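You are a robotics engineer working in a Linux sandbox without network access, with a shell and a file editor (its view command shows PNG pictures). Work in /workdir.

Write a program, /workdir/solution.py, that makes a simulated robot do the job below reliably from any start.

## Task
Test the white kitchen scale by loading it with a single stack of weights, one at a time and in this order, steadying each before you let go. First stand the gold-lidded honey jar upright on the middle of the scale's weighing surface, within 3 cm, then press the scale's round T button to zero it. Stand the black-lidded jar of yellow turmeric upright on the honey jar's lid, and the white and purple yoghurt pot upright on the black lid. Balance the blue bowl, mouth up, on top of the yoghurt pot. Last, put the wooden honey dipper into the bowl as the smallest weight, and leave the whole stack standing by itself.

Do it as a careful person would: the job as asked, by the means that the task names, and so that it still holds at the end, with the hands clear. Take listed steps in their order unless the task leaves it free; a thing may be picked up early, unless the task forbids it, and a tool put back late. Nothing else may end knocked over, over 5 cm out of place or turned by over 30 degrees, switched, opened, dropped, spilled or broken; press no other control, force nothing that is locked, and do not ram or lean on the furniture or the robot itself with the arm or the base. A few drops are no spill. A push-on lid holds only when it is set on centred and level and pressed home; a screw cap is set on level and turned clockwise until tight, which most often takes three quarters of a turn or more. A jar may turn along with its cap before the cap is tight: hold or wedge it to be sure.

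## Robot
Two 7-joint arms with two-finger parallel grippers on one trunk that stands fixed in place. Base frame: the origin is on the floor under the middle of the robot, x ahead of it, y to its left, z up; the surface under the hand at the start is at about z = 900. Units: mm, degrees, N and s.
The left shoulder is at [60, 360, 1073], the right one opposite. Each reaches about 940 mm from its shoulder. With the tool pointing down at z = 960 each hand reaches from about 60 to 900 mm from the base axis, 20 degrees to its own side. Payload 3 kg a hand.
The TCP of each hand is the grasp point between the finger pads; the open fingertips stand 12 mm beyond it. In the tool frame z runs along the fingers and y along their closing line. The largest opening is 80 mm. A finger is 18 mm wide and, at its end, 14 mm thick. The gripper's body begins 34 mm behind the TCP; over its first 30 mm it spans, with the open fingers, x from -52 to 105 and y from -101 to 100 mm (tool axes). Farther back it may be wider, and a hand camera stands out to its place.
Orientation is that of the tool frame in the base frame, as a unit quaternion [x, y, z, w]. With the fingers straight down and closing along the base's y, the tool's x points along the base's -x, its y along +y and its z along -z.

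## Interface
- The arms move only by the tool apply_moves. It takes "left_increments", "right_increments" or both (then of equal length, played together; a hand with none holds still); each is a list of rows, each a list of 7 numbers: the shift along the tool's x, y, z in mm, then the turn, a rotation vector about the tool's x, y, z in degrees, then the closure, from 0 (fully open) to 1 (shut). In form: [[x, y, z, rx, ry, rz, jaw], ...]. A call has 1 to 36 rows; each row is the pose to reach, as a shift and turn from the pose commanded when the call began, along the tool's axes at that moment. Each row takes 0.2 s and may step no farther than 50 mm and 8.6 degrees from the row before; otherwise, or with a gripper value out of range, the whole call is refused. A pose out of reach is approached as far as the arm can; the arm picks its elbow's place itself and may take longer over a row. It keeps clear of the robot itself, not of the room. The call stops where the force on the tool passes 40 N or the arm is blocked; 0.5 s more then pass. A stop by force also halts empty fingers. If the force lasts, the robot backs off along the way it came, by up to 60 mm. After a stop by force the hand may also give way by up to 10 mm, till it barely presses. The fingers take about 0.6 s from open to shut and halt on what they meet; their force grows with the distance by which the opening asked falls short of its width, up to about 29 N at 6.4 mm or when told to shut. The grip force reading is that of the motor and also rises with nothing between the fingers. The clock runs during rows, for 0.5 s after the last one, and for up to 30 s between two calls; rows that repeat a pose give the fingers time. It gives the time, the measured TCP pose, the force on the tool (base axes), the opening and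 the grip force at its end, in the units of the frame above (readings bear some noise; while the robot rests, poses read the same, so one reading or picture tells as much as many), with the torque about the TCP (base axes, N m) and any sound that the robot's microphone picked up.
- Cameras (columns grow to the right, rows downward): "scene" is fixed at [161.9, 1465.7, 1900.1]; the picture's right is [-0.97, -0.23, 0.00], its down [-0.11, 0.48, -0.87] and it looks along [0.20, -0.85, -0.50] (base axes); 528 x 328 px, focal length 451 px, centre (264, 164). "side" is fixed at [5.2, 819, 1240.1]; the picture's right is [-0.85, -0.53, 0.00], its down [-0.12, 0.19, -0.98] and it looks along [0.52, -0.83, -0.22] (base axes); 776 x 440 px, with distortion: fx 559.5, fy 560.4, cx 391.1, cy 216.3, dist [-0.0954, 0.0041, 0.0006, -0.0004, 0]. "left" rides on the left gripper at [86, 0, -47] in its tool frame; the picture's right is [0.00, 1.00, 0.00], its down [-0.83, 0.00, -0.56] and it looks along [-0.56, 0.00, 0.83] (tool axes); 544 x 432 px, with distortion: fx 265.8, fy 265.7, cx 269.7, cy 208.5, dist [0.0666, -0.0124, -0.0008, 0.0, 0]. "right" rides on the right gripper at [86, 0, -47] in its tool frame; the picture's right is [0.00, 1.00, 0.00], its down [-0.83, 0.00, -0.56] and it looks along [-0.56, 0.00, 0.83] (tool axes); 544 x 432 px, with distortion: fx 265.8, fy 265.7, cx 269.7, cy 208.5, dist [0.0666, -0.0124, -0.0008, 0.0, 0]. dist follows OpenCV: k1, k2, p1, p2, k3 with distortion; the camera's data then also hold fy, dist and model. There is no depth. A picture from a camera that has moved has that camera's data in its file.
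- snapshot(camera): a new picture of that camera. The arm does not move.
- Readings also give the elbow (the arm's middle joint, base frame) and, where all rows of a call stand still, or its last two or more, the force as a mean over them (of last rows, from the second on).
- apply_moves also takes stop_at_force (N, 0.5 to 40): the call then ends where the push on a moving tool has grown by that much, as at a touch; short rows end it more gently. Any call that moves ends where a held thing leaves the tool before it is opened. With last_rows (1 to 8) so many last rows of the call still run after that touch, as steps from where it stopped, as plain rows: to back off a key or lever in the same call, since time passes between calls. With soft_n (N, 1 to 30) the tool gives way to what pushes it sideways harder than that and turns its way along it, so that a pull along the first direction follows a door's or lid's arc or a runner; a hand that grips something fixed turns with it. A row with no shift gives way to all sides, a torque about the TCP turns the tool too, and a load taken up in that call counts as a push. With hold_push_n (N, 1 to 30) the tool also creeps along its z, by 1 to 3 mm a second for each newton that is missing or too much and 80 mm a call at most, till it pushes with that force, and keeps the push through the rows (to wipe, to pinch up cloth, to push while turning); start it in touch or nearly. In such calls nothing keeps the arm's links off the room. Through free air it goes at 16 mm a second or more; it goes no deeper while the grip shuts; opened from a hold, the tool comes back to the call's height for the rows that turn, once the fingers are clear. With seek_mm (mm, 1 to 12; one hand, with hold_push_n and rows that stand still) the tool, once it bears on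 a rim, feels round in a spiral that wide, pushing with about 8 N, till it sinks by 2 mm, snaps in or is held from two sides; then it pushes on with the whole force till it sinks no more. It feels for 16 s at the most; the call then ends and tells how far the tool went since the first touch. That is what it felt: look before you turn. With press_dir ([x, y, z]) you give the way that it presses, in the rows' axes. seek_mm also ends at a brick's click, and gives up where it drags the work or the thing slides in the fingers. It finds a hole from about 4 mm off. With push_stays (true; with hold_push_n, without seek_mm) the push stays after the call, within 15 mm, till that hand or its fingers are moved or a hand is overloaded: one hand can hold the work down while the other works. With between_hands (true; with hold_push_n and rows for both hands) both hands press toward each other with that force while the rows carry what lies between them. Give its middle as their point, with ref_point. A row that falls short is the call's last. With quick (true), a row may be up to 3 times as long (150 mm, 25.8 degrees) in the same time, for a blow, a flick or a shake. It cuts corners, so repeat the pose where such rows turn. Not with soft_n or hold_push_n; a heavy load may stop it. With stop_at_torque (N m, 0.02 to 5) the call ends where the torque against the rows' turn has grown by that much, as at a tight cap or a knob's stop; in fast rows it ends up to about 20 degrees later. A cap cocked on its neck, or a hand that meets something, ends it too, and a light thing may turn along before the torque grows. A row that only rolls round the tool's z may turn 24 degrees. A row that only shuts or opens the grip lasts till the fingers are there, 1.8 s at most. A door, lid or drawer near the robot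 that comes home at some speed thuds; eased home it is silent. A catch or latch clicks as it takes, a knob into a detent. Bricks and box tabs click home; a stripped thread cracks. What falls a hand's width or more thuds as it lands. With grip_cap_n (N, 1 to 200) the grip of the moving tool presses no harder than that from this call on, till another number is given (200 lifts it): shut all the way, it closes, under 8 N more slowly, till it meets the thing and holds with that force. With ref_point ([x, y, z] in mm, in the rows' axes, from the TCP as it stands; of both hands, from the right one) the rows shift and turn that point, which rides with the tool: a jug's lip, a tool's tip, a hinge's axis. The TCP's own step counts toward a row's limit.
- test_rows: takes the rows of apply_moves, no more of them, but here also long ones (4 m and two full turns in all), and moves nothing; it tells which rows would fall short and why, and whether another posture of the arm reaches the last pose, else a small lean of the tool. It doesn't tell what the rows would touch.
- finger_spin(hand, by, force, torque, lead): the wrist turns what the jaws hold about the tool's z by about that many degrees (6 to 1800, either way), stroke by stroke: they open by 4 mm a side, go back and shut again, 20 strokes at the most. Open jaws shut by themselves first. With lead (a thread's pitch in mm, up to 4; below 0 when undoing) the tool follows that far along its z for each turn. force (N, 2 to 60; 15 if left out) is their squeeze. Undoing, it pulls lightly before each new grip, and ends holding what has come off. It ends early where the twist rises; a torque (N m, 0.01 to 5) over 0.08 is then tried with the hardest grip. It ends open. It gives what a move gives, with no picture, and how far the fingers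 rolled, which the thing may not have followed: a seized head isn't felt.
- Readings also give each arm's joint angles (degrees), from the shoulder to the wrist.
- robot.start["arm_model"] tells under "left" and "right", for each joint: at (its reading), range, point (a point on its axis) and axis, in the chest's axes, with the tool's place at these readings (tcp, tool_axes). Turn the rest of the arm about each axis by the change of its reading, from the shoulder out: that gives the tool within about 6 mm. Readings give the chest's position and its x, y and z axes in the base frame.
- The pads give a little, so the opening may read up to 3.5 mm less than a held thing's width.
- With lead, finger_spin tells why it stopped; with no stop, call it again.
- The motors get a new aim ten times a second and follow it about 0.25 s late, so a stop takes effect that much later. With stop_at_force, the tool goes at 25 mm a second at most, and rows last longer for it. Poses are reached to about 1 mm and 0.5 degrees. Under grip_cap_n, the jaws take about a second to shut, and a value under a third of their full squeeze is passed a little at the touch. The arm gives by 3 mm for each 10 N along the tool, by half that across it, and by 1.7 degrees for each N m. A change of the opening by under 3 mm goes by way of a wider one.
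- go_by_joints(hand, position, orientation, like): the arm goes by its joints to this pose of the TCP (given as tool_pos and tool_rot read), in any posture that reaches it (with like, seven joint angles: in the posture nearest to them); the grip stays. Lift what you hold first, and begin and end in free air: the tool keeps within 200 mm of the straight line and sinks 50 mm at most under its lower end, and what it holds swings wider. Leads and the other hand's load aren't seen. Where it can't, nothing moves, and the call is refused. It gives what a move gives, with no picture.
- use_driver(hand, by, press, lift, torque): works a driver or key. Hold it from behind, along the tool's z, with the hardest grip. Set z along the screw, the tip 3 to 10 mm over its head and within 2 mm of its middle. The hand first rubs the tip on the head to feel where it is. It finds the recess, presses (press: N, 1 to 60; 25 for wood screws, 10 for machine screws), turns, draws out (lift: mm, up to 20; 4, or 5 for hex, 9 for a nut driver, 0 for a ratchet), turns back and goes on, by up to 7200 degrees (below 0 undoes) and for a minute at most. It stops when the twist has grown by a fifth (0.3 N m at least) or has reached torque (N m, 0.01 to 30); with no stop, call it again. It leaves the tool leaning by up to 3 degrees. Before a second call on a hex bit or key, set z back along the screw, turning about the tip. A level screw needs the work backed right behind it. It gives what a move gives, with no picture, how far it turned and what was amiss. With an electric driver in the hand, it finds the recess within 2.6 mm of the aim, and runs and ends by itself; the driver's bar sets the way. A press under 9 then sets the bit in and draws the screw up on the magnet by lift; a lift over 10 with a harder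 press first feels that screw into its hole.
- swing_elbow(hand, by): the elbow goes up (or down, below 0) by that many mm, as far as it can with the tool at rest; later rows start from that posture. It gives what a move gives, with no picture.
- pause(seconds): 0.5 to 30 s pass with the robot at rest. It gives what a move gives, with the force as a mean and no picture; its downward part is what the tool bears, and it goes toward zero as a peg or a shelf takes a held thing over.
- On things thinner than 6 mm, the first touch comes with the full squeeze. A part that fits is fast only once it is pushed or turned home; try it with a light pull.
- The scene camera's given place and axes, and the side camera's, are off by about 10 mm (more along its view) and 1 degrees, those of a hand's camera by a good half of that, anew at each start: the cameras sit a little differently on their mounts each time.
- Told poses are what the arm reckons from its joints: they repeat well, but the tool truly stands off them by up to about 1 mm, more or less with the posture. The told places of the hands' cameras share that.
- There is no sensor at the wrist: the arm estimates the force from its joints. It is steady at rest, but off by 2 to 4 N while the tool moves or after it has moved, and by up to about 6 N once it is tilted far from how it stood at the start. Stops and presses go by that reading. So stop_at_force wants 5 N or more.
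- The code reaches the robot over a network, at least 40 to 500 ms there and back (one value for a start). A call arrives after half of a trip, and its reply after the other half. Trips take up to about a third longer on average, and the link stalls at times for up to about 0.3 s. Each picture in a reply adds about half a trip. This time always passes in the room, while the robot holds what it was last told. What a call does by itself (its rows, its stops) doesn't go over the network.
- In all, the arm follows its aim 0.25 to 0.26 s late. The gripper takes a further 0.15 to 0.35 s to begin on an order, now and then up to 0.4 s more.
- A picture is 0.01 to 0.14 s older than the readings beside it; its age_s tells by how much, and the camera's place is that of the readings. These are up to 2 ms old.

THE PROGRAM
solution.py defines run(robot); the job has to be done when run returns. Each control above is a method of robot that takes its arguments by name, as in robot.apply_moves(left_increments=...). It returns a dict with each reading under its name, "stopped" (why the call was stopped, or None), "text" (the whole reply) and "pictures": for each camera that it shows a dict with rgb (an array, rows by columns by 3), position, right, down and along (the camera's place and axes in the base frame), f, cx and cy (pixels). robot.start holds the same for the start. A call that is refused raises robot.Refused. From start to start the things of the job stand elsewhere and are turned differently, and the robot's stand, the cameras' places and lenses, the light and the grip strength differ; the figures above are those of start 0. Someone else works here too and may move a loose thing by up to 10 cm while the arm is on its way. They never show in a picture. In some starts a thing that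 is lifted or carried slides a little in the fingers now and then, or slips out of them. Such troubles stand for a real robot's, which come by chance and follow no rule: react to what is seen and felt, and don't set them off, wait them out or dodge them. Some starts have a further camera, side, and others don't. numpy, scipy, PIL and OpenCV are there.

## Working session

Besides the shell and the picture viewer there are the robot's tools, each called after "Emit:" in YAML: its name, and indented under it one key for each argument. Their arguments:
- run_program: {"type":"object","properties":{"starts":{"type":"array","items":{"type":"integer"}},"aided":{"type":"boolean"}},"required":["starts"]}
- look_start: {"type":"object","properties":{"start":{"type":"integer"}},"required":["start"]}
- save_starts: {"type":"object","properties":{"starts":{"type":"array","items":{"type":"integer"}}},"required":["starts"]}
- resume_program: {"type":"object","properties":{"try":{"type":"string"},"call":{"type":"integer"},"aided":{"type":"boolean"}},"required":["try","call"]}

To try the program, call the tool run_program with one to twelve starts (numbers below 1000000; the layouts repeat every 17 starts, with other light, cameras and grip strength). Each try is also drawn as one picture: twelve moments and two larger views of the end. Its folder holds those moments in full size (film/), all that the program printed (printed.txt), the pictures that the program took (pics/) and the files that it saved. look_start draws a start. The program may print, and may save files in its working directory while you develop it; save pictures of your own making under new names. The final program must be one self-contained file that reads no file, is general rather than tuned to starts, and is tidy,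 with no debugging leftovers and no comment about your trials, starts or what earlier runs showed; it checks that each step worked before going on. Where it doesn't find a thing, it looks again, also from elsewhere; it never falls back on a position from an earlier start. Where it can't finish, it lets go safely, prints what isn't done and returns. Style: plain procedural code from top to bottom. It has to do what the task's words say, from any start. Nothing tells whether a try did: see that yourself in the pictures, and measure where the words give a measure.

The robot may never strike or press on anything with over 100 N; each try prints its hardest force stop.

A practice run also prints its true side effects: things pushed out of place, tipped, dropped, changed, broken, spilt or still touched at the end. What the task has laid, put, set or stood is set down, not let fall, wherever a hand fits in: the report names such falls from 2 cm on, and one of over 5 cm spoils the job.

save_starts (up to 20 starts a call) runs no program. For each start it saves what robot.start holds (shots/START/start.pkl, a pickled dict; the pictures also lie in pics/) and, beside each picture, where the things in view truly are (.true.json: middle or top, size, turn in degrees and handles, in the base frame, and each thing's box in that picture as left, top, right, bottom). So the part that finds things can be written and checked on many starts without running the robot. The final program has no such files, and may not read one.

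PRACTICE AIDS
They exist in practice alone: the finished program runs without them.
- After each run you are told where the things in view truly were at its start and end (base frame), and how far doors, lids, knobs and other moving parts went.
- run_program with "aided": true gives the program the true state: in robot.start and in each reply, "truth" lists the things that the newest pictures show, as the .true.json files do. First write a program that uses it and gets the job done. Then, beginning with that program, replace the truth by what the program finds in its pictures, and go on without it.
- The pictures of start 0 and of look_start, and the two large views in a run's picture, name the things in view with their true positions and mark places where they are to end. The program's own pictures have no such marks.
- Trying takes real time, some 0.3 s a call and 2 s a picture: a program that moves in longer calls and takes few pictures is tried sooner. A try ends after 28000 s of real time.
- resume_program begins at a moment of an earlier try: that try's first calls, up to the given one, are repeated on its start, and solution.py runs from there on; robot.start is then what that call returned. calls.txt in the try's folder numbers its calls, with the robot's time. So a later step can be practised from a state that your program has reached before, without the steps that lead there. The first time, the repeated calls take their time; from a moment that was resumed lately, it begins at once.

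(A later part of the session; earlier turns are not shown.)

```bash
cd /workdir; cat -n dev/main.py | sed -n 1,330p
```

```text
     1	"""Loads the kitchen scale with one stack: honey jar, (zero), turmeric jar, yoghurt pot, bowl, honey dipper.
     2	
     3	Things are found in the hand cameras' pictures by outline and colour. Units are mm, degrees and N.
     4	A pose is [x, y, z, yaw, pitch, roll] of the TCP in the base frame; with all angles 0 the fingers point
     5	down and the hand camera is on the robot's side. Points in a level plane are complex numbers, x + iy.
     6	"""
     7	from types import SimpleNamespace
     8	
     9	import cv2
    10	import numpy as np
    11	from scipy.optimize import least_squares
    12	from scipy.spatial.transform import Rotation
    13	
    14	TABLE = 900.0
    15	PAN = TABLE + 18            # height of the weighing surface
    16	CRUISE = TABLE + 170        # the TCP travels no lower than this
    17	REACH = 710                 # the farthest that the wrist's centre is taken from the shoulder
    18	SIDE = {'left': 1, 'right': -1}
    19	OTHER = {'left': 'right', 'right': 'left'}
    20	CAMERA = np.array([86.0, 0.0, -47.0])
    21	POINT_DOWN = Rotation.from_quat([0, 1, 0, 0])
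    22	UP = np.array([0, 0, 1.0, 0, 0, 0])
    23	
    24	# depth: of the grip under the top; width: what the fingers then span; leeway: allowed distance from its goal
    25	THINGS = {
    26	    'honey jar': SimpleNamespace(height=99, radius=35, depth=10, width=59, leeway=18),
    27	    'turmeric jar': SimpleNamespace(height=89.5, radius=32, depth=10, width=53, leeway=8),
    28	    'yoghurt pot': SimpleNamespace(height=67.5, radius=34, depth=15, width=63, leeway=7),
    29	    'bowl': SimpleNamespace(height=68, radius=75, depth=19, width=11, leeway=12),
    30	    'dipper': SimpleNamespace(height=11, radius=20),
    31	}
    32	STACK = ['honey jar', 'turmeric jar', 'yoghurt pot', 'bowl']
    33	BUTTON_TO_PAN = 104 + 55j   # in the scale's own axes
    34	BUTTON_TO_DISPLAY = 55j
    35	TRIES = 8
    36	
    37	
    38	# ---------------------------------------------------------------- what the things look like from above
    39	
    40	def circle(radius, count=48):
    41	    """An outline: points and their normals."""
    42	    normals = np.exp(2j * np.pi * np.arange(count) / count)
    43	    return radius * normals, normals
    44	
    45	
    46	def lines(*ends):
    47	    """An outline of straight pieces."""
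    48	    points = [np.linspace(a, b, 2 + int(abs(b - a) / 5)) for a, b in ends]
    49	    normals = [np.full(len(p), 1j * (b - a) / abs(b - a)) for p, (a, b) in zip(points, ends)]
    50	    return np.concatenate(points), np.concatenate(normals)
    51	
    52	
    53	def mirrored(*ends):
    54	    """An outline of straight pieces and their mirror images across the x axis."""
    55	    return lines(*ends, *np.conj(ends))
    56	
    57	
    58	def band(inner, outer):
    59	    return np.concatenate([circle(r, 13)[0] * np.exp(1j * r) for r in np.linspace(inner, outer, 3)])
    60	
    61	
    62	def patch(x0, x1, y0, y1):
    63	    return (np.linspace(x0, x1, 6)[:, None] + 1j * np.linspace(y0, y1, 4)).ravel()
    64	
    65	
    66	# A look is an outline, the step in which its turn is sought (0 if round), and colour tests.
    67	# A test is: a map, an area, an area whose mean is taken off, the value that fails, the value that passes.
    68	# The first test must not depend on the turn.
    69	DIPPER_OUTLINE = mirrored((-86 + 5j, -26 + 5j), (-15 + 8j, -6 + 12j), (-6 + 12j, 6 + 12j), (6 + 12j, 15 + 7j))
    70	DIPPER_HEAD = ('yellow', band(3, 9), band(24, 30), 0.06, 0.14)
    71	DIPPER_HANDLE = patch(-80, -35, -2, 2)
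    72	LOOKS = {
    73	    'button': (circle(9), 0, [
    74	        ('light', band(12, 16), band(4, 7), 0.1, 0.25),
    75	        ('yellow', band(4, 7), None, 0.28, 0.18),
    76	        ('red', band(12, 16), None, 0.22, 0.14)]),
    77	    'scale': (lines((-4 - 30j, 176 - 30j), (-4 + 140j, 176 + 140j), (-24 - 10j, -24 + 120j), (196 - 10j, 196 + 120j),
    78	                    (-12 + 25j, -12 + 85j), (12 + 25j, 12 + 85j), (-10 + 25j, 10 + 25j), (-10 + 85j, 10 + 85j)), 2, [
    79	        ('light', band(12, 16), band(4, 7), 0.0, 0.1),
    80	        ('light', patch(18, 30, 30, 80), patch(-7, 7, 38, 72), 0.0, 0.08)]),
    81	    'honey jar': (circle(29.5), 0, [
    82	        ('yellow', band(8, 24), None, 0.2, 0.32),
    83	        ('yellow', band(8, 24), band(38, 46), 0.05, 0.15)]),
    84	    'turmeric jar': (circle(27), 0, [
    85	        ('light', band(31, 42), band(8, 23), 0.05, 0.35),
    86	        ('yellow', band(8, 23), None, 0.28, 0.2)]),
    87	    'yoghurt pot': (circle(32.5), 0, [
    88	        ('purple', band(29, 33), band(38, 44), 0.03, 0.1),
    89	        ('purple', band(29, 33), None, -0.04, 0.04)]),
    90	    'bowl': (circle(74, 96), 0, [
    91	        ('red', band(20, 60), None, 0.22, 0.15),
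    92	        ('yellow', band(20, 60), None, 0.3, 0.2)]),
    93	    'dipper': (DIPPER_OUTLINE, 6, [
    94	        DIPPER_HEAD,
    95	        ('yellow', band(3, 9), DIPPER_HANDLE, 0.03, 0.1),
    96	        ('light', DIPPER_HANDLE, patch(-80, -35, 8, 12), -0.02, 0.08),
    97	        ('light', DIPPER_HANDLE, patch(-80, -35, -12, -8), -0.02, 0.08)]),
    98	    'dipper in bowl': (DIPPER_OUTLINE, 6, [DIPPER_HEAD]),
    99	}
   100	
   101	
   102	# ---------------------------------------------------------------- finding a look in a picture
   103	
   104	def flat(point):
   105	    return complex(point[0], point[1])
   106	
   107	
   108	def point_at(xy, z):
   109	    return np.array([xy.real, xy.imag, z])
   110	
   111	
   112	def towards(degrees):
   113	    return np.exp(1j * np.radians(degrees))
   114	
   115	
   116	def to_pixels(pic, points):
   117	    x, y, depth = np.moveaxis((points - pic['position']) @ pic['axes'], -1, 0)
   118	    x, y = x / np.maximum(depth, 1e-3), y / np.maximum(depth, 1e-3)
   119	    r2 = np.minimum(x * x + y * y, 4.0)
   120	    k1, k2, p1, p2, k3 = pic.get('dist', np.zeros(5))
   121	    gain = 1 + r2 * (k1 + r2 * (k2 + r2 * k3))
   122	    u = x * gain + 2 * p1 * x * y + p2 * (r2 + 2 * x * x)
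   123	    v = y * gain + 2 * p2 * x * y + p1 * (r2 + 2 * y * y)
   124	    return np.stack([pic['f'] * u + pic['cx'], pic.get('fy', pic['f']) * v + pic['cy']], -1)
   125	
   126	
   127	def remounted(pic, mount):
   128	    """The picture with its camera shifted and turned, in its own axes, by the six numbers of mount."""
   129	    return dict(pic, position=pic['position'] + pic['axes'] @ mount[:3],
   130	                axes=pic['axes'] @ Rotation.from_rotvec(np.radians(mount[3:])).as_matrix())
   131	
   132	
   133	def top_view(pic, centre, half, step):
   134	    """Maps of colour and edge direction on the level plane through centre."""
   135	    span = np.arange(-half, half + step, step)
   136	    points = np.stack(np.broadcast_arrays(centre[0] + span[None, :], centre[1] + span[:, None], centre[2]), -1)
   137	    pixels = to_pixels(pic, points).astype(np.float32)
   138	    blur = max(0.6, 0.5 * step * pic['f'] / np.linalg.norm(centre - pic['position']))
   139	    rgb = cv2.GaussianBlur(pic['rgb'].astype(np.float32), (0, 0), blur)
   140	    rgb = cv2.remap(rgb, pixels, None, cv2.INTER_LINEAR, borderMode=cv2.BORDER_REPLICATE)
   141	    (r, g, b), full = cv2.split(rgb), rgb.max(2) + 12
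   142	    view = {'corner': flat(points[0, 0]), 'step': step, 'light': np.log(rgb.mean(2) + 12),
   143	            'yellow': (np.minimum(r, g) - b) / full, 'purple': (b - g) / full, 'red': (r - g) / full}
   144	    edge, strength = 0, 0.015 ** 2
   145	    for name, weight in (('light', 1), ('yellow', 2), ('red', 2)):
   146	        smooth = weight / 8 * cv2.GaussianBlur(view[name], (0, 0), 0.8)
   147	        slope = cv2.Sobel(smooth, -1, 1, 0) + 1j * cv2.Sobel(smooth, -1, 0, 1)
   148	        edge, strength = edge + slope ** 2, strength + abs(slope) ** 2
   149	    edge = edge / strength * cv2.remap(pic['clear'], pixels, None, cv2.INTER_NEAREST)
   150	    view['edge cos'], view['edge sin'] = edge.real.astype(np.float32), edge.imag.astype(np.float32)
   151	    return view
   152	
   153	
   154	def sample(view, name, places):
   155	    """One of the view's maps at a two-dimensional array of places."""
   156	    at = ((places - view['corner']) / view['step']).astype(np.complex64)
   157	    return np.vstack([cv2.remap(view[name], part.real.copy(), part.imag.copy(), cv2.INTER_LINEAR)
   158	                      for part in np.array_split(at, 1 + len(at) // 20000)])
   159	
   160	
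   161	def colour_fit(view, tests, at, turn):
   162	    fit = np.ones(len(at))
   163	    for name, area, less, fails, passes in tests:
   164	        live = np.flatnonzero(fit)
   165	        if len(live):
   166	            value = sample(view, name, at[live, None] + turn[live, None] * area).mean(1)
   167	            if less is not None:
   168	                value -= sample(view, name, at[live, None] + turn[live, None] * less).mean(1)
   169	            fit[live] *= np.clip((value - fails) / (passes - fails), 0, 1)
   170	    return fit
   171	
   172	
   173	def outline_fit(view, outline, at, turn):
   174	    places, wanted = at[:, None] + turn[:, None] * outline[0], (turn[:, None] * outline[1]) ** 2
   175	    return (sample(view, 'edge cos', places) * wanted.real + sample(view, 'edge sin', places) * wanted.imag).mean(1)
   176	
   177	
   178	def grid(centre, radius, step):
   179	    span = step * np.arange(-int(radius / step), int(radius / step) + 1)
   180	    offsets = (span[:, None] + 1j * span).ravel()
   181	    return centre + offsets[abs(offsets) <= radius]
   182	
   183	
   184	def pairs(at, degrees):
   185	    return np.repeat(at, len(degrees)), np.tile(towards(degrees), len(at))
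   186	
   187	
   188	def match(pic, look, centre, radius, skip=()):
   189	    """The best fit of a look within radius of centre, at its height: score (up to 1), point and heading."""
   190	    outline, turn_step, tests = LOOKS[look]
   191	    size = abs(outline[0]).max() + 25
   192	    view = top_view(pic, centre, radius + size, 2)
   193	    at = grid(flat(centre), radius, 2)
   194	    for place in skip:
   195	        at = at[abs(at - place) > 25]
   196	    at = at[colour_fit(view, tests[:1], *pairs(at, [0])) > 0.4]
   197	    at, turn = pairs(at, np.arange(0, 360, turn_step or 360))
   198	    colour = colour_fit(view, tests, at, turn)
   199	    at, turn, colour = at[colour > 0.4], turn[colour > 0.4], colour[colour > 0.4]
   200	    if not len(at):
   201	        return SimpleNamespace(look=look, score=0.0, point=centre, heading=0.0)
   202	    scores = colour * outline_fit(view, outline, at, turn)
   203	    best = scores.argmax()
   204	    view = top_view(pic, point_at(at[best], centre[2]), size, 1)
   205	    at, turn = pairs(grid(at[best], 5, 0.5), np.angle(turn[best], deg=True) + np.arange(-turn_step, turn_step + 1))
   206	    fine = outline_fit(view, outline, at, turn)
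   207	    weights = np.maximum(fine - 0.85 * fine.max(), 0) + 1e-12
   208	    return SimpleNamespace(look=look, score=scores[best], point=point_at(np.average(at, weights=weights), centre[2]),
   209	                           heading=np.angle(np.average(turn, weights=weights), deg=True))
   210	
   211	
   212	# ---------------------------------------------------------------- moving
   213	
   214	def shoulder(hand):
   215	    return 60 + 360j * SIDE[hand]
   216	
   217	
   218	def bearing(hand, point):
   219	    return np.angle(flat(point) - shoulder(hand), deg=True)
   220	
   221	
   222	def make_pose(hand, point, yaw, pitch=0, roll=0):
   223	    """A pose, with its yaw wound to suit the range of the wrist."""
   224	    middle = bearing(hand, point) - 45 * SIDE[hand]
   225	    return np.array([*point, middle + (yaw - middle + 180) % 360 - 180, pitch, roll])
   226	
   227	
   228	def turn_of(pose):
   229	    return Rotation.from_euler('ZYX', pose[3:], degrees=True) * POINT_DOWN
   230	
   231	
   232	def backed(pose, distance):
   233	    """The pose drawn back along the fingers."""
   234	    return np.r_[pose[:3] - turn_of(pose).apply([0, 0, distance]), pose[3:]]
   235	
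   236	
   237	def pose_now(job, hand):
   238	    turn = Rotation.from_quat(job.now[hand + '_tool_rot']) * POINT_DOWN.inv()
   239	    return make_pose(hand, job.now[hand + '_tool_pos'], *turn.as_euler('ZYX', degrees=True))
   240	
   241	
   242	def stretch(hand, pose):
   243	    """How far the wrist's centre is from the shoulder at this pose."""
   244	    fingers = turn_of(pose).apply([0, 0, 1])
   245	    arm = pose[:3] - 207 * fingers - point_at(shoulder(hand), 1073)
   246	    along = arm @ fingers
   247	    return np.hypot(np.linalg.norm(arm - along * fingers) - 88, along)
   248	
   249	
   250	def path_between(hand, start, goal):
   251	    """Poses along the straight line, drawn in toward the shoulder where the arm would be stretched."""
   252	    path = np.linspace(start, goal, 13)
   253	    for pose in path[1:]:
   254	        for _ in range(12):
   255	            excess = stretch(hand, pose) - REACH
   256	            if excess > 0.5:
   257	                pose[:3] -= point_at(excess * towards(bearing(hand, pose)), 0)
   258	    return path
   259	
   260	
   261	def rows_for(job, hand, poses):
   262	    now = pose_now(job, hand)
   263	    back, spin, rows = turn_of(now).inv(), np.zeros(3), []
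   264	    for pose in poses:
   265	        short = np.degrees((back * turn_of(pose)).as_rotvec())
   266	        long = short * (1 - 360 / max(np.linalg.norm(short), 1e-9))
   267	        spin = min(short, long, key=lambda way: np.linalg.norm(way - spin))
   268	        rows.append([*back.apply(pose[:3] - now[:3]), *spin, job.jaw[hand]])
   269	    return {hand + '_increments': np.array(rows, float).tolist()}
   270	
   271	
   272	def glide(job, hand, goal, speed=35, slack=5, **options):
   273	    """Moves to goal, easing in and out, at speed mm a row. Tells whether it came within slack."""
   274	    for _ in range(8):
   275	        path = path_between(hand, pose_now(job, hand), goal)
   276	        steps = np.diff(path, axis=0)
   277	        steps = np.maximum(np.linalg.norm(steps[:, :3], axis=1), 5 * np.linalg.norm(steps[:, 3:], axis=1))
   278	        run_up = np.r_[0, np.cumsum(steps + 1e-6)]
   279	        length = min(run_up[-1], 26 * speed, 700)
   280	        time = np.linspace(0, 1, 3 + int(1.25 * length / speed))
   281	        pace = np.cumsum(np.minimum(0.2, np.minimum(time[1:], 1 - time[:-1])))
   282	        poses = np.array([np.interp(length * pace / pace[-1], run_up, part) for part in path.T]).T
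   283	        job.now = job.robot.apply_moves(**rows_for(job, hand, poses), **options)
   284	        if job.now['stopped'] or length == run_up[-1]:
   285	            break
   286	    miss = goal - pose_now(job, hand)
   287	    return not job.now['stopped'] and max(np.linalg.norm(miss[:3]), 2 * np.linalg.norm(miss[3:])) < slack
   288	
   289	
   290	def grip(job, hand, closure):
   291	    job.jaw[hand] = closure
   292	    job.now = job.robot.apply_moves(**{hand + '_increments': [[0, 0, 0, 0, 0, 0, closure]]})
   293	    return job.now[hand + '_gripper_width']
   294	
   295	
   296	def holding(job, hand):
   297	    return job.jaw[hand] == 1 and job.now[hand + '_gripper_width'] > 3
   298	
   299	
   300	def gaps(job, hand, pose, besides=None):
   301	    """How far the hand and arm at this pose stay from each known thing, both taken as simple solids."""
   302	    balls = np.array([(0, 47, 3, 11), (0, -47, 3, 11), (0, 60, -22, 14), (0, -60, -22, 14), (-25, 0, -62, 30),
   303	                      *[(0, y, -62, 30) for y in (-75, -38, 0, 38, 75)], (78, 0, -62, 36), (0, 0, -130, 55),
   304	                      (0, 0, -215, 70)], float)
   305	    centres = pose[:3] + turn_of(pose).apply(balls[:, :3])
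   306	    forearm = np.linspace(centres[-1], point_at(shoulder(hand), centres[-1, 2]), 9)[1:5]
   307	    centres, radii = np.vstack([centres, forearm]), np.r_[balls[:, 3], np.full(4, 70)]
   308	    return np.array([1e3] + [
   309	        (np.hypot(np.maximum(np.linalg.norm(centres[:, :2] - top[:2], axis=1) - THINGS[name].radius, 0),
   310	                  np.maximum(centres[:, 2] - top[2], 0)) - radii).min()
   311	        for name, top in job.tops.items() if name != besides])
   312	
   313	
   314	def route(job, hand, start, goal, floor=CRUISE):
   315	    """The poses to pass, up, across and down: no lower than floor, and over the stack if it is in the way."""
   316	    for height in (floor, max([floor] + [top[2] + 50 for top in job.tops.values()])):
   317	        rise, sink = (path_between(hand, pose, pose + UP * max(0, height - pose[2]))[-1] for pose in (start, goal))
   318	        if min(gaps(job, hand, pose).min() for pose in path_between(hand, rise, sink)) > 25:
   319	            break
   320	    return [rise] * int(start[2] < height - 2) + [sink] * int(goal[2] < height - 2) + [goal]
   321	
   322	
   323	def travel(job, hand, goal, floor=CRUISE, speed=35):
   324	    """Goes to goal by a clear route. Tells whether it arrived."""
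   325	    job.hand = hand
   326	    *vias, goal = route(job, hand, pose_now(job, hand), goal, floor)
   327	    return all(glide(job, hand, via, speed, slack=25) for via in vias) and glide(job, hand, goal, speed)
   328	
   329	
   330	def park(job, hand):
```

```bash
cd /workdir; cat -n dev/main.py | sed -n 331,760p; cat dev/wrap.py; cat solution.py; ls runs
```

```text
   331	    job.jaw[hand] = 0
   332	    rest = make_pose(hand, (350, 400 * SIDE[hand], 1290), 0, 20)
   333	    if np.linalg.norm(pose_now(job, hand) - rest) > 15:
   334	        travel(job, hand, rest)
   335	
   336	
   337	def in_reach(job, hand, poses):
   338	    path = [pose_now(job, hand)]
   339	    for pose in route(job, hand, path[0], poses[0]) + list(poses[1:]):
   340	        far = np.linalg.norm(pose[3:] - path[-1][3:]) > 40
   341	        path += list(path_between(hand, path[-1], pose)[2::2]) if far else [pose]
   342	    try:
   343	        return 'every row is in reach' in job.robot.test_rows(**rows_for(job, hand, path[1:]))['text']
   344	    except job.robot.Refused:
   345	        return False
   346	
   347	
   348	def choose(job, plans, point, besides=None):
   349	    """The hand and poses of the best plan that is clear and in reach, or None.
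   350	
   351	    plans(hand) lists (cost, poses). The hand on the point's side is asked first; the other one is parked.
   352	    """
   353	    leftward = point[1] - (job.pan.imag if job.pan else 0) + 30 * SIDE[job.hand]
   354	    for hand in sorted(SIDE, key=lambda name: -leftward * SIDE[name]):
   355	        rated = []
   356	        for cost, poses in plans(hand):
   357	            if max(stretch(hand, pose) for pose in poses) < REACH:
   358	                room = np.min([gaps(job, hand, pose, besides) for pose in poses], axis=0)
   359	                failed = sum(np.linalg.norm(pose - poses[0]) < 25 for pose in job.failed)
   360	                if room.min() > 0:
   361	                    rated.append((cost + 300 * failed + (np.maximum(35 - room, 0) ** 2).sum(), poses))
   362	        if rated:
   363	            park(job, OTHER[hand])
   364	        for _, poses in sorted(rated, key=lambda plan: plan[0])[:24]:
   365	            if in_reach(job, hand, poses):
   366	                return hand, poses
   367	    return None
   368	
   369	
   370	# ---------------------------------------------------------------- looking
   371	
   372	def snap(job, hand):
   373	    """A picture of the hand's camera, with the mount corrected and the fingers masked."""
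   374	    pic = dict(job.robot.snapshot(camera=hand)['pictures'][hand], hand=hand)
   375	    pic['axes'] = np.array([pic['right'], pic['down'], pic['along']], float).T
   376	    pic = remounted(pic, job.mount[hand])
   377	    pic['clear'] = np.ones(pic['rgb'].shape[:2], np.uint8)
   378	    pose, half = pose_now(job, hand), job.now[hand + '_gripper_width'] / 2
   379	    for side in (-1, 1):
   380	        finger = [(x, side * (half + y), z) for z, ys in ((13, (-2, 16)), (-10, (-2, 20)), (-40, (8, 42)))
   381	                  for x in (-11, 11) for y in ys]
   382	        corners = to_pixels(pic, pose[:3] + turn_of(pose).apply(finger))
   383	        cv2.fillConvexPoly(pic['clear'], cv2.convexHull(corners.astype(np.int32)), 0)
   384	    return pic
   385	
   386	
   387	def camera_pose(hand, eye, yaw, pitch):
   388	    """The pose that brings the hand's camera to the point eye."""
   389	    return make_pose(hand, eye - turn_of([0, 0, 0, yaw, pitch, 0]).apply(CAMERA), yaw, pitch)
   390	
   391	
   392	def look_at(job, point, distance, swing=0):
   393	    """A picture of the point from about that distance, from straight above where the arm can; else None."""
   394	    def plans(hand):
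   395	        for rank, (pitch, slant) in enumerate(((20, 0), (8, 0), (10, 12), (0, 24), (-12, 36), (-20, 48))):
   396	            for further in (0, 50, 110, 180):
   397	                yaw = bearing(hand, point) / 2 + swing * SIDE[hand]
   398	                back = (distance + further) * towards(slant)
   399	                pose = camera_pose(hand, point + point_at(-back.imag * towards(yaw), back.real), yaw, pitch)
   400	                if pose[2] > CRUISE - 20:
   401	                    yield 60 * rank + further, [pose]
   402	
   403	    plan = choose(job, plans, point)
   404	    if plan is None:
   405	        return None
   406	    hand, (pose,) = plan
   407	    job.jaw[hand] = 0
   408	    travel(job, hand, pose)
   409	    return snap(job, hand)
   410	
   411	
   412	def support(job, xy):
   413	    """The height of the surface at xy: the scale's top or the table."""
   414	    local = (xy - job.pan) / job.scale_turn if job.pan else np.inf
   415	    return PAN if -128 < local.real < 92 and abs(local.imag) < 85 else TABLE
   416	
   417	
   418	def level(look):
   419	    """How high a look's outline lies over the surface under the thing."""
   420	    if look == 'button':
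   421	        return PAN + 2 - TABLE
   422	    return THINGS[look[6:]].radius if look.startswith('lying ') else THINGS[look].height
   423	
   424	
   425	def measure(job, look, xy, radius, z=None, swing=0):
   426	    """Looks closely for a look near xy, till it is seen where it was expected. Gives the match, or None."""
   427	    for _ in range(4):
   428	        point = point_at(xy, z or level(look) + (TABLE if look == 'button' else support(job, xy)))
   429	        pic = look_at(job, point, 280 if look == 'bowl' and not z else 190, swing)
   430	        found = pic and match(pic, look, point, radius, job.ruled_out)
   431	        if not found or found.score < 0.5:
   432	            return None
   433	        if abs(flat(found.point) - xy) < 15:
   434	            return found if found.score > 0.62 else None
   435	        xy = flat(found.point)
   436	    return None
   437	
   438	
   439	def search(job, looks, hint=None):
   440	    """Yields closely measured matches: round the hint first, then from all over the table."""
   441	    stands = [(x + 1j * y, 420) for x in (430, 680) for y in (-280, 280)]
   442	    stands += [(x + 1j * y, 280) for x in (400, 600, 800) for y in (0, -250, 250)]
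   443	    if hint is not None:
   444	        found = measure(job, looks[0], hint, 130)
   445	        if found:
   446	            yield found
   447	        stands = [(hint, 330)] + sorted(stands, key=lambda stand: abs(stand[0] - hint) - 2 * stand[1])
   448	    for count, (xy, distance) in enumerate(stands):
   449	        pic = look_at(job, point_at(xy, TABLE), distance)
   450	        skip = list(job.ruled_out)
   451	        for _ in range(2 if pic else 0):
   452	            seen = max((match(pic, look, point_at(xy, TABLE + level(look)), 0.9 * distance, skip) for look in looks),
   453	                       key=lambda each: each.score)
   454	            if seen.score < 0.5:
   455	                break
   456	            skip.append(flat(seen.point))
   457	            found = measure(job, seen.look, skip[-1], 50, swing=(0, 40, -40)[count % 3])
   458	            if found:
   459	                yield found
   460	
   461	
   462	def locate(job, name):
   463	    """Finds a thing that is not on the stack, standing or lying."""
   464	    looks = [look for look in (name, 'lying ' + name) if look in LOOKS]
   465	    found = next(search(job, looks, flat(job.tops[name]) if name in job.tops else None), None)
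   466	    if found is None:
   467	        raise RuntimeError(f'the {name} was not found')
   468	    job.tops[name] = found.point
   469	    return found
   470	
   471	
   472	def survey(job):
   473	    """Notes roughly where the things are. Gives the likeliest place of the scale's button."""
   474	    best = {}
   475	    for hand, side in SIDE.items():
   476	        for x, pitch in ((430, 25), (560, 12)):
   477	            travel(job, hand, make_pose(hand, (x, 300 * side, 1295), 0, pitch))
   478	            pic = snap(job, hand)
   479	            for look in ('button', *THINGS):
   480	                seen = match(pic, look, np.array([x + 80, 220 * side, TABLE + level(look)]), 380)
   481	                if seen.score > (best[look].score if look in best else 0.55):
   482	                    best[look] = seen
   483	        park(job, hand)
   484	    job.tops = {name: best[name].point for name in THINGS if name in best}
   485	    return flat(best['button'].point) if 'button' in best else None
   486	
   487	
   488	def calibrate(job, hand, button):
   489	    """Finds how the hand's camera really sits on its mount, from views of the button from all round."""
   490	    side = SIDE[hand]
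   491	    park(job, OTHER[hand])
   492	    pics, pixels = [], []
   493	    for x, y, z, yaw, pitch in ((15, 185, 375, 0, 25), (5, -10, 260, -70, 20), (-15, 90, 235, -10, 0),
   494	                                (-105, 20, 200, -10, 0), (-85, 5, 245, 60, 20), (95, 80, 380, 40, 30),
   495	                                (0, 0, 230, 0, 25), (-60, 110, 300, -45, 15), (40, 30, 280, 75, 15)):
   496	        travel(job, hand, camera_pose(hand, button + (x, y * side, z), yaw * side, pitch))
   497	        pic = snap(job, hand)
   498	        seen = match(pic, 'button', button, 35)
   499	        if seen.score > 0.6:
   500	            pics.append(pic)
   501	            pixels.append(to_pixels(pic, seen.point))
   502	        if len(pics) == 6:
   503	            break
   504	    if len(pics) < 4:
   505	        return None
   506	
   507	    def misses(guess):
   508	        seen = [to_pixels(remounted(pic, guess[:6]), guess[6:]) - pixel for pic, pixel in zip(pics, pixels)]
   509	        return np.r_[2 * np.ravel(seen), guess[:6] / (5, 5, 9, 0.5, 0.5, 0.5), guess[8] - button[2]]
   510	
   511	    fit = least_squares(misses, np.r_[np.zeros(6), button], loss='soft_l1')
   512	    if np.median(abs(fit.fun[:2 * len(pics)])) > 2:
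   513	        return None
   514	    job.mount[hand] = job.mount[hand] + fit.x[:6]
   515	    return np.r_[fit.x[6:8], button[2]]
   516	
   517	
   518	def see_scale(job, xy):
   519	    """Measures the scale whose button is near xy. Gives the picture, or None if it isn't there."""
   520	    for swing in (0, 40, -40):
   521	        button = point_at(xy, PAN + 2)
   522	        pic = look_at(job, button, 260, swing)
   523	        button = pic and match(pic, 'button', button, 120)
   524	        scale = button and match(pic, 'scale', point_at(flat(button.point), PAN), 4)
   525	        if scale and button.score > 0.5 and scale.score > 0.5:
   526	            job.button, job.scale_turn = flat(button.point), towards(scale.heading)
   527	            job.pan = job.button + job.scale_turn * BUTTON_TO_PAN
   528	            return pic
   529	    return None
   530	
   531	
   532	def find_scale(job, hint):
   533	    """Finds the scale, and calibrates both hand cameras on its button."""
   534	    for found in search(job, ['button'], hint):
   535	        if see_scale(job, flat(found.point)):
   536	            button = point_at(job.button, PAN + 2)
   537	            for hand in SIDE:
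   538	                button = button if button is None else calibrate(job, hand, button)
   539	            if button is not None and see_scale(job, flat(button)):
   540	                return
   541	    raise RuntimeError('the scale was not found')
   542	
   543	
   544	def shows_zero(job, pic):
   545	    """Whether the writing on the display is as short as '0 g'."""
   546	    middle = job.button + job.scale_turn * BUTTON_TO_DISPLAY
   547	    across = np.arange(-26, 27)
   548	    view = top_view(pic, point_at(middle, PAN), 40, 1)
   549	    light = sample(view, 'light', middle + job.scale_turn * (np.arange(-8, 9)[:, None] + 1j * across))
   550	    ink = np.percentile(light, 80) - light.min(0)
   551	    return np.ptp(across[ink >= 0.45 * ink.max()]) < 37
   552	
   553	
   554	# ---------------------------------------------------------------- handling
   555	
   556	def take(job, name, found, hand, hover, grasp, closure, width):
   557	    """Hovers, checks that the thing is still there, and grips it. Tells whether it is held."""
   558	    job.jaw[hand] = closure
   559	    if travel(job, hand, hover):
   560	        seen = match(snap(job, hand), found.look, found.point, 14)
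   561	        if seen.score > 0.45 and np.linalg.norm(seen.point - found.point) < (9 if 'lying' in found.look else 6):
   562	            if glide(job, hand, grasp, 12, stop_at_force=15) and abs(grip(job, hand, 1) - width) < 6:
   563	                return True
   564	            let_go(job, hand, closure)
   565	    print(f'no grip on the {name}; looking again')
   566	    job.failed.append(hover)
   567	    if sum(np.linalg.norm(pose[:2] - hover[:2]) < 10 for pose in job.failed) > 3:
   568	        job.ruled_out.append(flat(found.point))
   569	    return False
   570	
   571	
   572	def let_go(job, hand, closure):
   573	    grip(job, hand, closure)
   574	    glide(job, hand, backed(pose_now(job, hand), 55), 12)
   575	
   576	
   577	def touch_down(job, hand, pose, past=7, force=5):
   578	    """Lowers the hand to pose and at most `past` mm on. Tells whether it touched; an early touch has to repeat."""
   579	    last = np.inf
   580	    for _ in range(6):
   581	        glide(job, hand, pose - past * UP, 3, stop_at_force=force)
   582	        z = pose_now(job, hand)[2]
   583	        if not job.now['stopped'] or z < pose[2] + 2.5 or last - z < 1.5:
   584	            break
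   585	        last = z
   586	    return bool(job.now['stopped'])
   587	
   588	
   589	def set_down(job, name, hand, pose, floor):
   590	    """Carries the load over pose and lowers it till it stands steady. Tells whether it does."""
   591	    if not (holding(job, hand) and travel(job, hand, pose + 20 * UP, floor, 22)):
   592	        return False
   593	    if name in ('bowl', 'dipper'):      # held off centre: pressing down would lever them
   594	        touch_down(job, hand, pose, past=1.5)
   595	    elif touch_down(job, hand, pose) and holding(job, hand):
   596	        glide(job, hand, pose_now(job, hand) - 1.2 * UP, 3)
   597	    else:
   598	        return False
   599	    job.now = job.robot.pause(seconds=0.8)
   600	    return holding(job, hand)
   601	
   602	
   603	def give_up_load(job, name, hand, grasp, floor, closure):
   604	    """After a carry that failed: puts the thing back if it is still held, else notes where it slipped."""
   605	    if holding(job, hand):
   606	        print(f'the {name} could not be set down; putting it back')
   607	        if not set_down(job, name, hand, grasp, floor) and holding(job, hand):
   608	            glide(job, hand, np.r_[pose_now(job, hand)[:2], TABLE, pose_now(job, hand)[3:]], 5, stop_at_force=8)
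   609	    else:
   610	        print(f'the {name} slipped out of the fingers')
   611	    job.tops[name] = point_at(flat(pose_now(job, hand)), TABLE + THINGS[name].height)
   612	    let_go(job, hand, closure)
   613	
   614	
   615	def stack_on(job, name, found, base):
   616	    """Moves a standing thing on to the point base."""
   617	    thing, top = THINGS[name], found.point
   618	    new_top = base + (0, 0, thing.height)
   619	
   620	    def jar_plans(hand):
   621	        for yaw in range(-105, 106, 15):
   622	            grasp = make_pose(hand, top - (0, 0, thing.depth), yaw)
   623	            yield abs(yaw), [backed(grasp, thing.depth + 40), grasp, make_pose(hand, new_top - (0, 0, thing.depth), 0)]
   624	
   625	    def bowl_plans(hand):       # the fingers pinch the wall, leaning as it does
   626	        side = SIDE[hand]
   627	        for yaw in side * np.arange(-65, 86, 15):
   628	            wall = point_at(70 * towards(yaw + 90 * side), -thing.depth)
   629	            grasp, goal = (make_pose(hand, rim + wall, yaw, 0, -21 * side) for rim in (top, new_top))
   630	            yield abs(yaw - 25 * side), [backed(grasp, 70), grasp, goal]
   631	
   632	    plan = choose(job, bowl_plans if name == 'bowl' else jar_plans, top, besides=name)
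   633	    if plan is None:
   634	        print(f'the {name} is out of reach')
   635	        job.ruled_out.append(flat(top))
   636	        return
   637	    hand, (hover, grasp, goal) = plan
   638	    closure = 0.55 if name == 'bowl' else 0
   639	    if not take(job, name, found, hand, hover, grasp, closure, thing.width):
   640	        return
   641	    del job.tops[name]
   642	    if top[2] - thing.height == TABLE:
   643	        job.spare.append((flat(top), thing.radius))
   644	    floor = max(base[2] + 25, TABLE + 120) + thing.height - thing.depth
   645	    if set_down(job, name, hand, goal, floor):
   646	        let_go(job, hand, closure)
   647	        job.tops[name] = new_top
   648	    else:
   649	        give_up_load(job, name, hand, grasp, floor, closure)
   650	
   651	
   652	def stand_up(job, name, found):
   653	    """Takes a lying jar or pot by its top end and tips it upright, its foot just over the surface."""
   654	    thing, along = THINGS[name], towards(found.heading)
   655	    ground, length = found.point[2] - thing.radius, thing.height - 7
   656	    middle = flat(found.point) - along * (length - thing.height / 2)
   657	
   658	    def plans(hand):
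   659	        for cost, flip, pitch, tip in ((0, 0, 50, -90), (40, 0, 40, -90), (100, 180, -22, 90)):
   660	            grasp = make_pose(hand, found.point, found.heading + flip, pitch)
   661	            for swing in (0, 40, -40, 80, -80, 130, -130):
   662	                poses = []
   663	                for share in np.linspace(0, 1, 7):
   664	                    rise = towards(90 * share)
   665	                    xy = middle + along * towards(swing * share) * (length - thing.height / 2) * rise.real
   666	                    z = ground + length * rise.imag + thing.radius * rise.real + 3 * (share > 0)
   667	                    poses.append(np.r_[point_at(xy, z), grasp[3] + swing * share, pitch + tip * share, 0])
   668	                yield cost + abs(swing) / 2, [backed(grasp, 70)] + poses
   669	
   670	    plan = choose(job, plans, found.point, besides=name)
   671	    if plan is None:
   672	        print(f'the lying {name} is out of reach')
   673	        job.ruled_out.append(flat(found.point))
   674	        return
   675	    hand, (hover, grasp, *arc) = plan
   676	    if not take(job, name, found, hand, hover, grasp, 0, thing.width + 2):
   677	        return
   678	    if all(holding(job, hand) and glide(job, hand, pose, 12, slack=10) for pose in arc + [arc[-1] + 12 * UP]):
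   679	        touch_down(job, hand, arc[-1] - 3 * UP)
   680	    elif holding(job, hand):
   681	        glide(job, hand, grasp, 5, stop_at_force=8)
   682	    job.tops[name] = point_at(middle, ground + thing.height)
   683	    let_go(job, hand, 0)
   684	
   685	
   686	def count_stack(job, most):
   687	    """Looks for the uppermost of the first `most` things on the stack. Gives how many stand there."""
   688	    for count in range(most, 0, -1):
   689	        name = STACK[count - 1]
   690	        z = PAN + sum(THINGS[each].height for each in STACK[:count])
   691	        xy = flat(job.tops[STACK[count - 2]]) if count > 1 else job.pan
   692	        for swing in (0, 40):
   693	            found = measure(job, name, xy, 45, z, swing)
   694	            if found:
   695	                job.tops[name] = found.point
   696	                return count
   697	    return 0
   698	
   699	
   700	def base_for(job, count):
   701	    """The point on which the next thing stands when `count` things are stacked."""
   702	    return job.tops[STACK[count - 1]] if count else point_at(job.pan, PAN)
   703	
   704	
   705	def zero_scale(job):
   706	    """Presses the T button with the shut fingertips, till the display shows zero."""
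   707	    def plans(hand):
   708	        for yaw in range(-105, 106, 15):
   709	            press = make_pose(hand, point_at(job.button, PAN + 15), yaw)
   710	            yield abs(yaw) / 2 - gaps(job, hand, press).min(), [press + 14 * UP, press]
   711	
   712	    for force in (8, 10, 13):
   713	        plan = choose(job, plans, point_at(job.button, PAN))
   714	        if plan is None:
   715	            break
   716	        hand, (hover, press) = plan
   717	        grip(job, hand, 1)
   718	        if travel(job, hand, hover):
   719	            touch_down(job, hand, press, force=force)
   720	        glide(job, hand, pose_now(job, hand) + 40 * UP, 20)
   721	        glide(job, hand, press + (CRUISE - press[2]) * UP)
   722	        pic = see_scale(job, job.button)
   723	        if pic and shows_zero(job, pic):
   724	            return
   725	        job.failed.append(hover)
   726	    raise RuntimeError('the scale could not be zeroed')
   727	
   728	
   729	def add_to_stack(job, count):
   730	    """One try at the next thing of the stack. Gives how many things then stand there."""
   731	    name = STACK[count]
   732	    before = job.tops.get(name)
   733	    found = locate(job, name)
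   734	    if before is not None and before[2] == found.point[2] and np.linalg.norm(before - found.point) > 40:
   735	        job.spare.append((flat(before), THINGS[name].radius - 15))
   736	    if found.look != name:
   737	        print(f'the {name} lies on its side; standing it up')
   738	        stand_up(job, name, found)
   739	        return count
   740	    stack_on(job, name, found, base_for(job, count))
   741	    if name in job.tops and job.tops[name] is found.point:      # it was not gripped
   742	        return count
   743	    for last_look in (False, False, True):
   744	        stands = count_stack(job, count + 1)
   745	        if stands <= count:
   746	            return stands
   747	        if count == 0:
   748	            see_scale(job, job.button)
   749	        base = base_for(job, count)
   750	        off = abs(flat(job.tops[name] - base))
   751	        print(f'the {name} stands {off:.1f} mm off centre')
   752	        if off < THINGS[name].leeway or last_look:
   753	            break
   754	        stack_on(job, name, SimpleNamespace(look=name, point=job.tops[name]), base)
   755	    if count == 0:
   756	        if off > 28:
   757	            raise RuntimeError('the honey jar could not be centred')
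   758	        zero_scale(job)
   759	    return stands
   760	
import sys,pickle,time,importlib,traceback
sys.path.insert(0,'/workdir/dev')
import numpy as np
import main
np.set_printoptions(precision=1,suppress=True,linewidth=200)
class Spy:
    def __init__(s,robot):
        s.robot=robot; s.start=robot.start; s.Refused=robot.Refused; s.n=0; s.log=[]; s.r=robot.start; s.T={}
    def __getattr__(s,name):
        def f(**kw):
            r=getattr(s.robot,name)(**kw); s.n+=1
            fr=[x.name for x in traceback.extract_stack()[:-1] if x.filename.endswith('main.py')]; w='/'.join(fr[2:][-4:])
            if name=='snapshot':
                c=kw['camera']; s.log.append(dict(tag=w,cam=c,n=s.n,pic=r['pictures'][c],truth=r.get('truth'),r={k:v for k,v in s.r.items() if k not in('pictures','truth','text','arm_model')}))
                print(f'[{s.n}] snap #{len(s.log)-1} {c} {w} at',np.array(s.r[c+'_tool_pos']))
            elif name=='test_rows':
                if 'every row is in' not in r['text']: print(f'[{s.n}] test {w}:',r['text'][28:130].replace('\n',' '))
            else:
                s.r=r; h='left' if 'left_increments' in kw else 'right'
                if r['stopped'] or r.get('heard') or 'grip' in fr[-1]: print(f'[{s.n}] {w} {h}',np.array(r[h+'_tool_pos']),'w',r[h+'_gripper_width'],'F',r[h+'_wrist_force'],(r['stopped'] or '')[-110:][:70],r.get('heard') or '')
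            return r
        return f
KEY={'button':'kitchen scale tare button','honey jar':'lid','turmeric jar':'black jar lid','yoghurt pot':'yoghurt pot','bowl':'cereal bowl','dipper':'honey dipper'}
def run(robot,body=None):
    spy=Spy(robot); sys.stdout=open('out.txt','w',buffering=1)
    m0,g0=main.match,main.glide
    def match(pic,look,centre,radius,*a):
        f=m0(pic,look,centre,radius,*a); k=KEY.get(look.replace('lying ','').replace(' in bowl',''))
        t=[t for t in spy.log[-1]['truth'] or [] if t['name']==k and t.get('size',[99])[0]>50]; e=''
        if t:
            c=np.array(t[0]['centre'][:2],float)
            if 'dipper' in look: c+=38*np.array([np.cos(np.radians(t[0]['yaw'])),np.sin(np.radians(t[0]['yaw']))])
            e=f"err {f.point[:2]-c}"+(f" tilt {t[0]['tilt']}" if t[0].get('tilt',0)>9 else '')
        if radius<370 or 'survey' not in spy.log[-1]['tag']: print(f'      {look} {f.score:.2f}',f.point,'%.0f'%f.heading if f.heading else '',e)
        return f
    def glide(job,hand,goal,*a,**k):
        ok=g0(job,hand,goal,*a,**k)
        if not ok and not job.now['stopped']: print(f'[{spy.n}] SHORT',hand,goal,'->',main.pose_now(job,hand))
        return ok
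    main.match,main.glide=match,glide
    try: (body or main.run)(spy)
    except Exception: traceback.print_exc(file=sys.stdout); raise
    finally: pickle.dump(spy.log,open('log.pkl','wb')); print('clock',spy.r['clock'],'cpu',time.process_time())
import sys; sys.path.insert(0,'/workdir/dev')
from wrap import run
002_start0
003_start0
004_start0
005_start0
005_start15
006_start1
006_start10
006_start11
006_start12
006_start2
006_start3
006_start4
006_start5
006_start6
006_start7
006_start8
006_start9
007_start11
008_start11
009_start2
012_start100
012_start113
012_start116
012_start118
012_start120
012_start123
012_start130
012_start139
013_start100
013_start120
014_start100
014_start120
```

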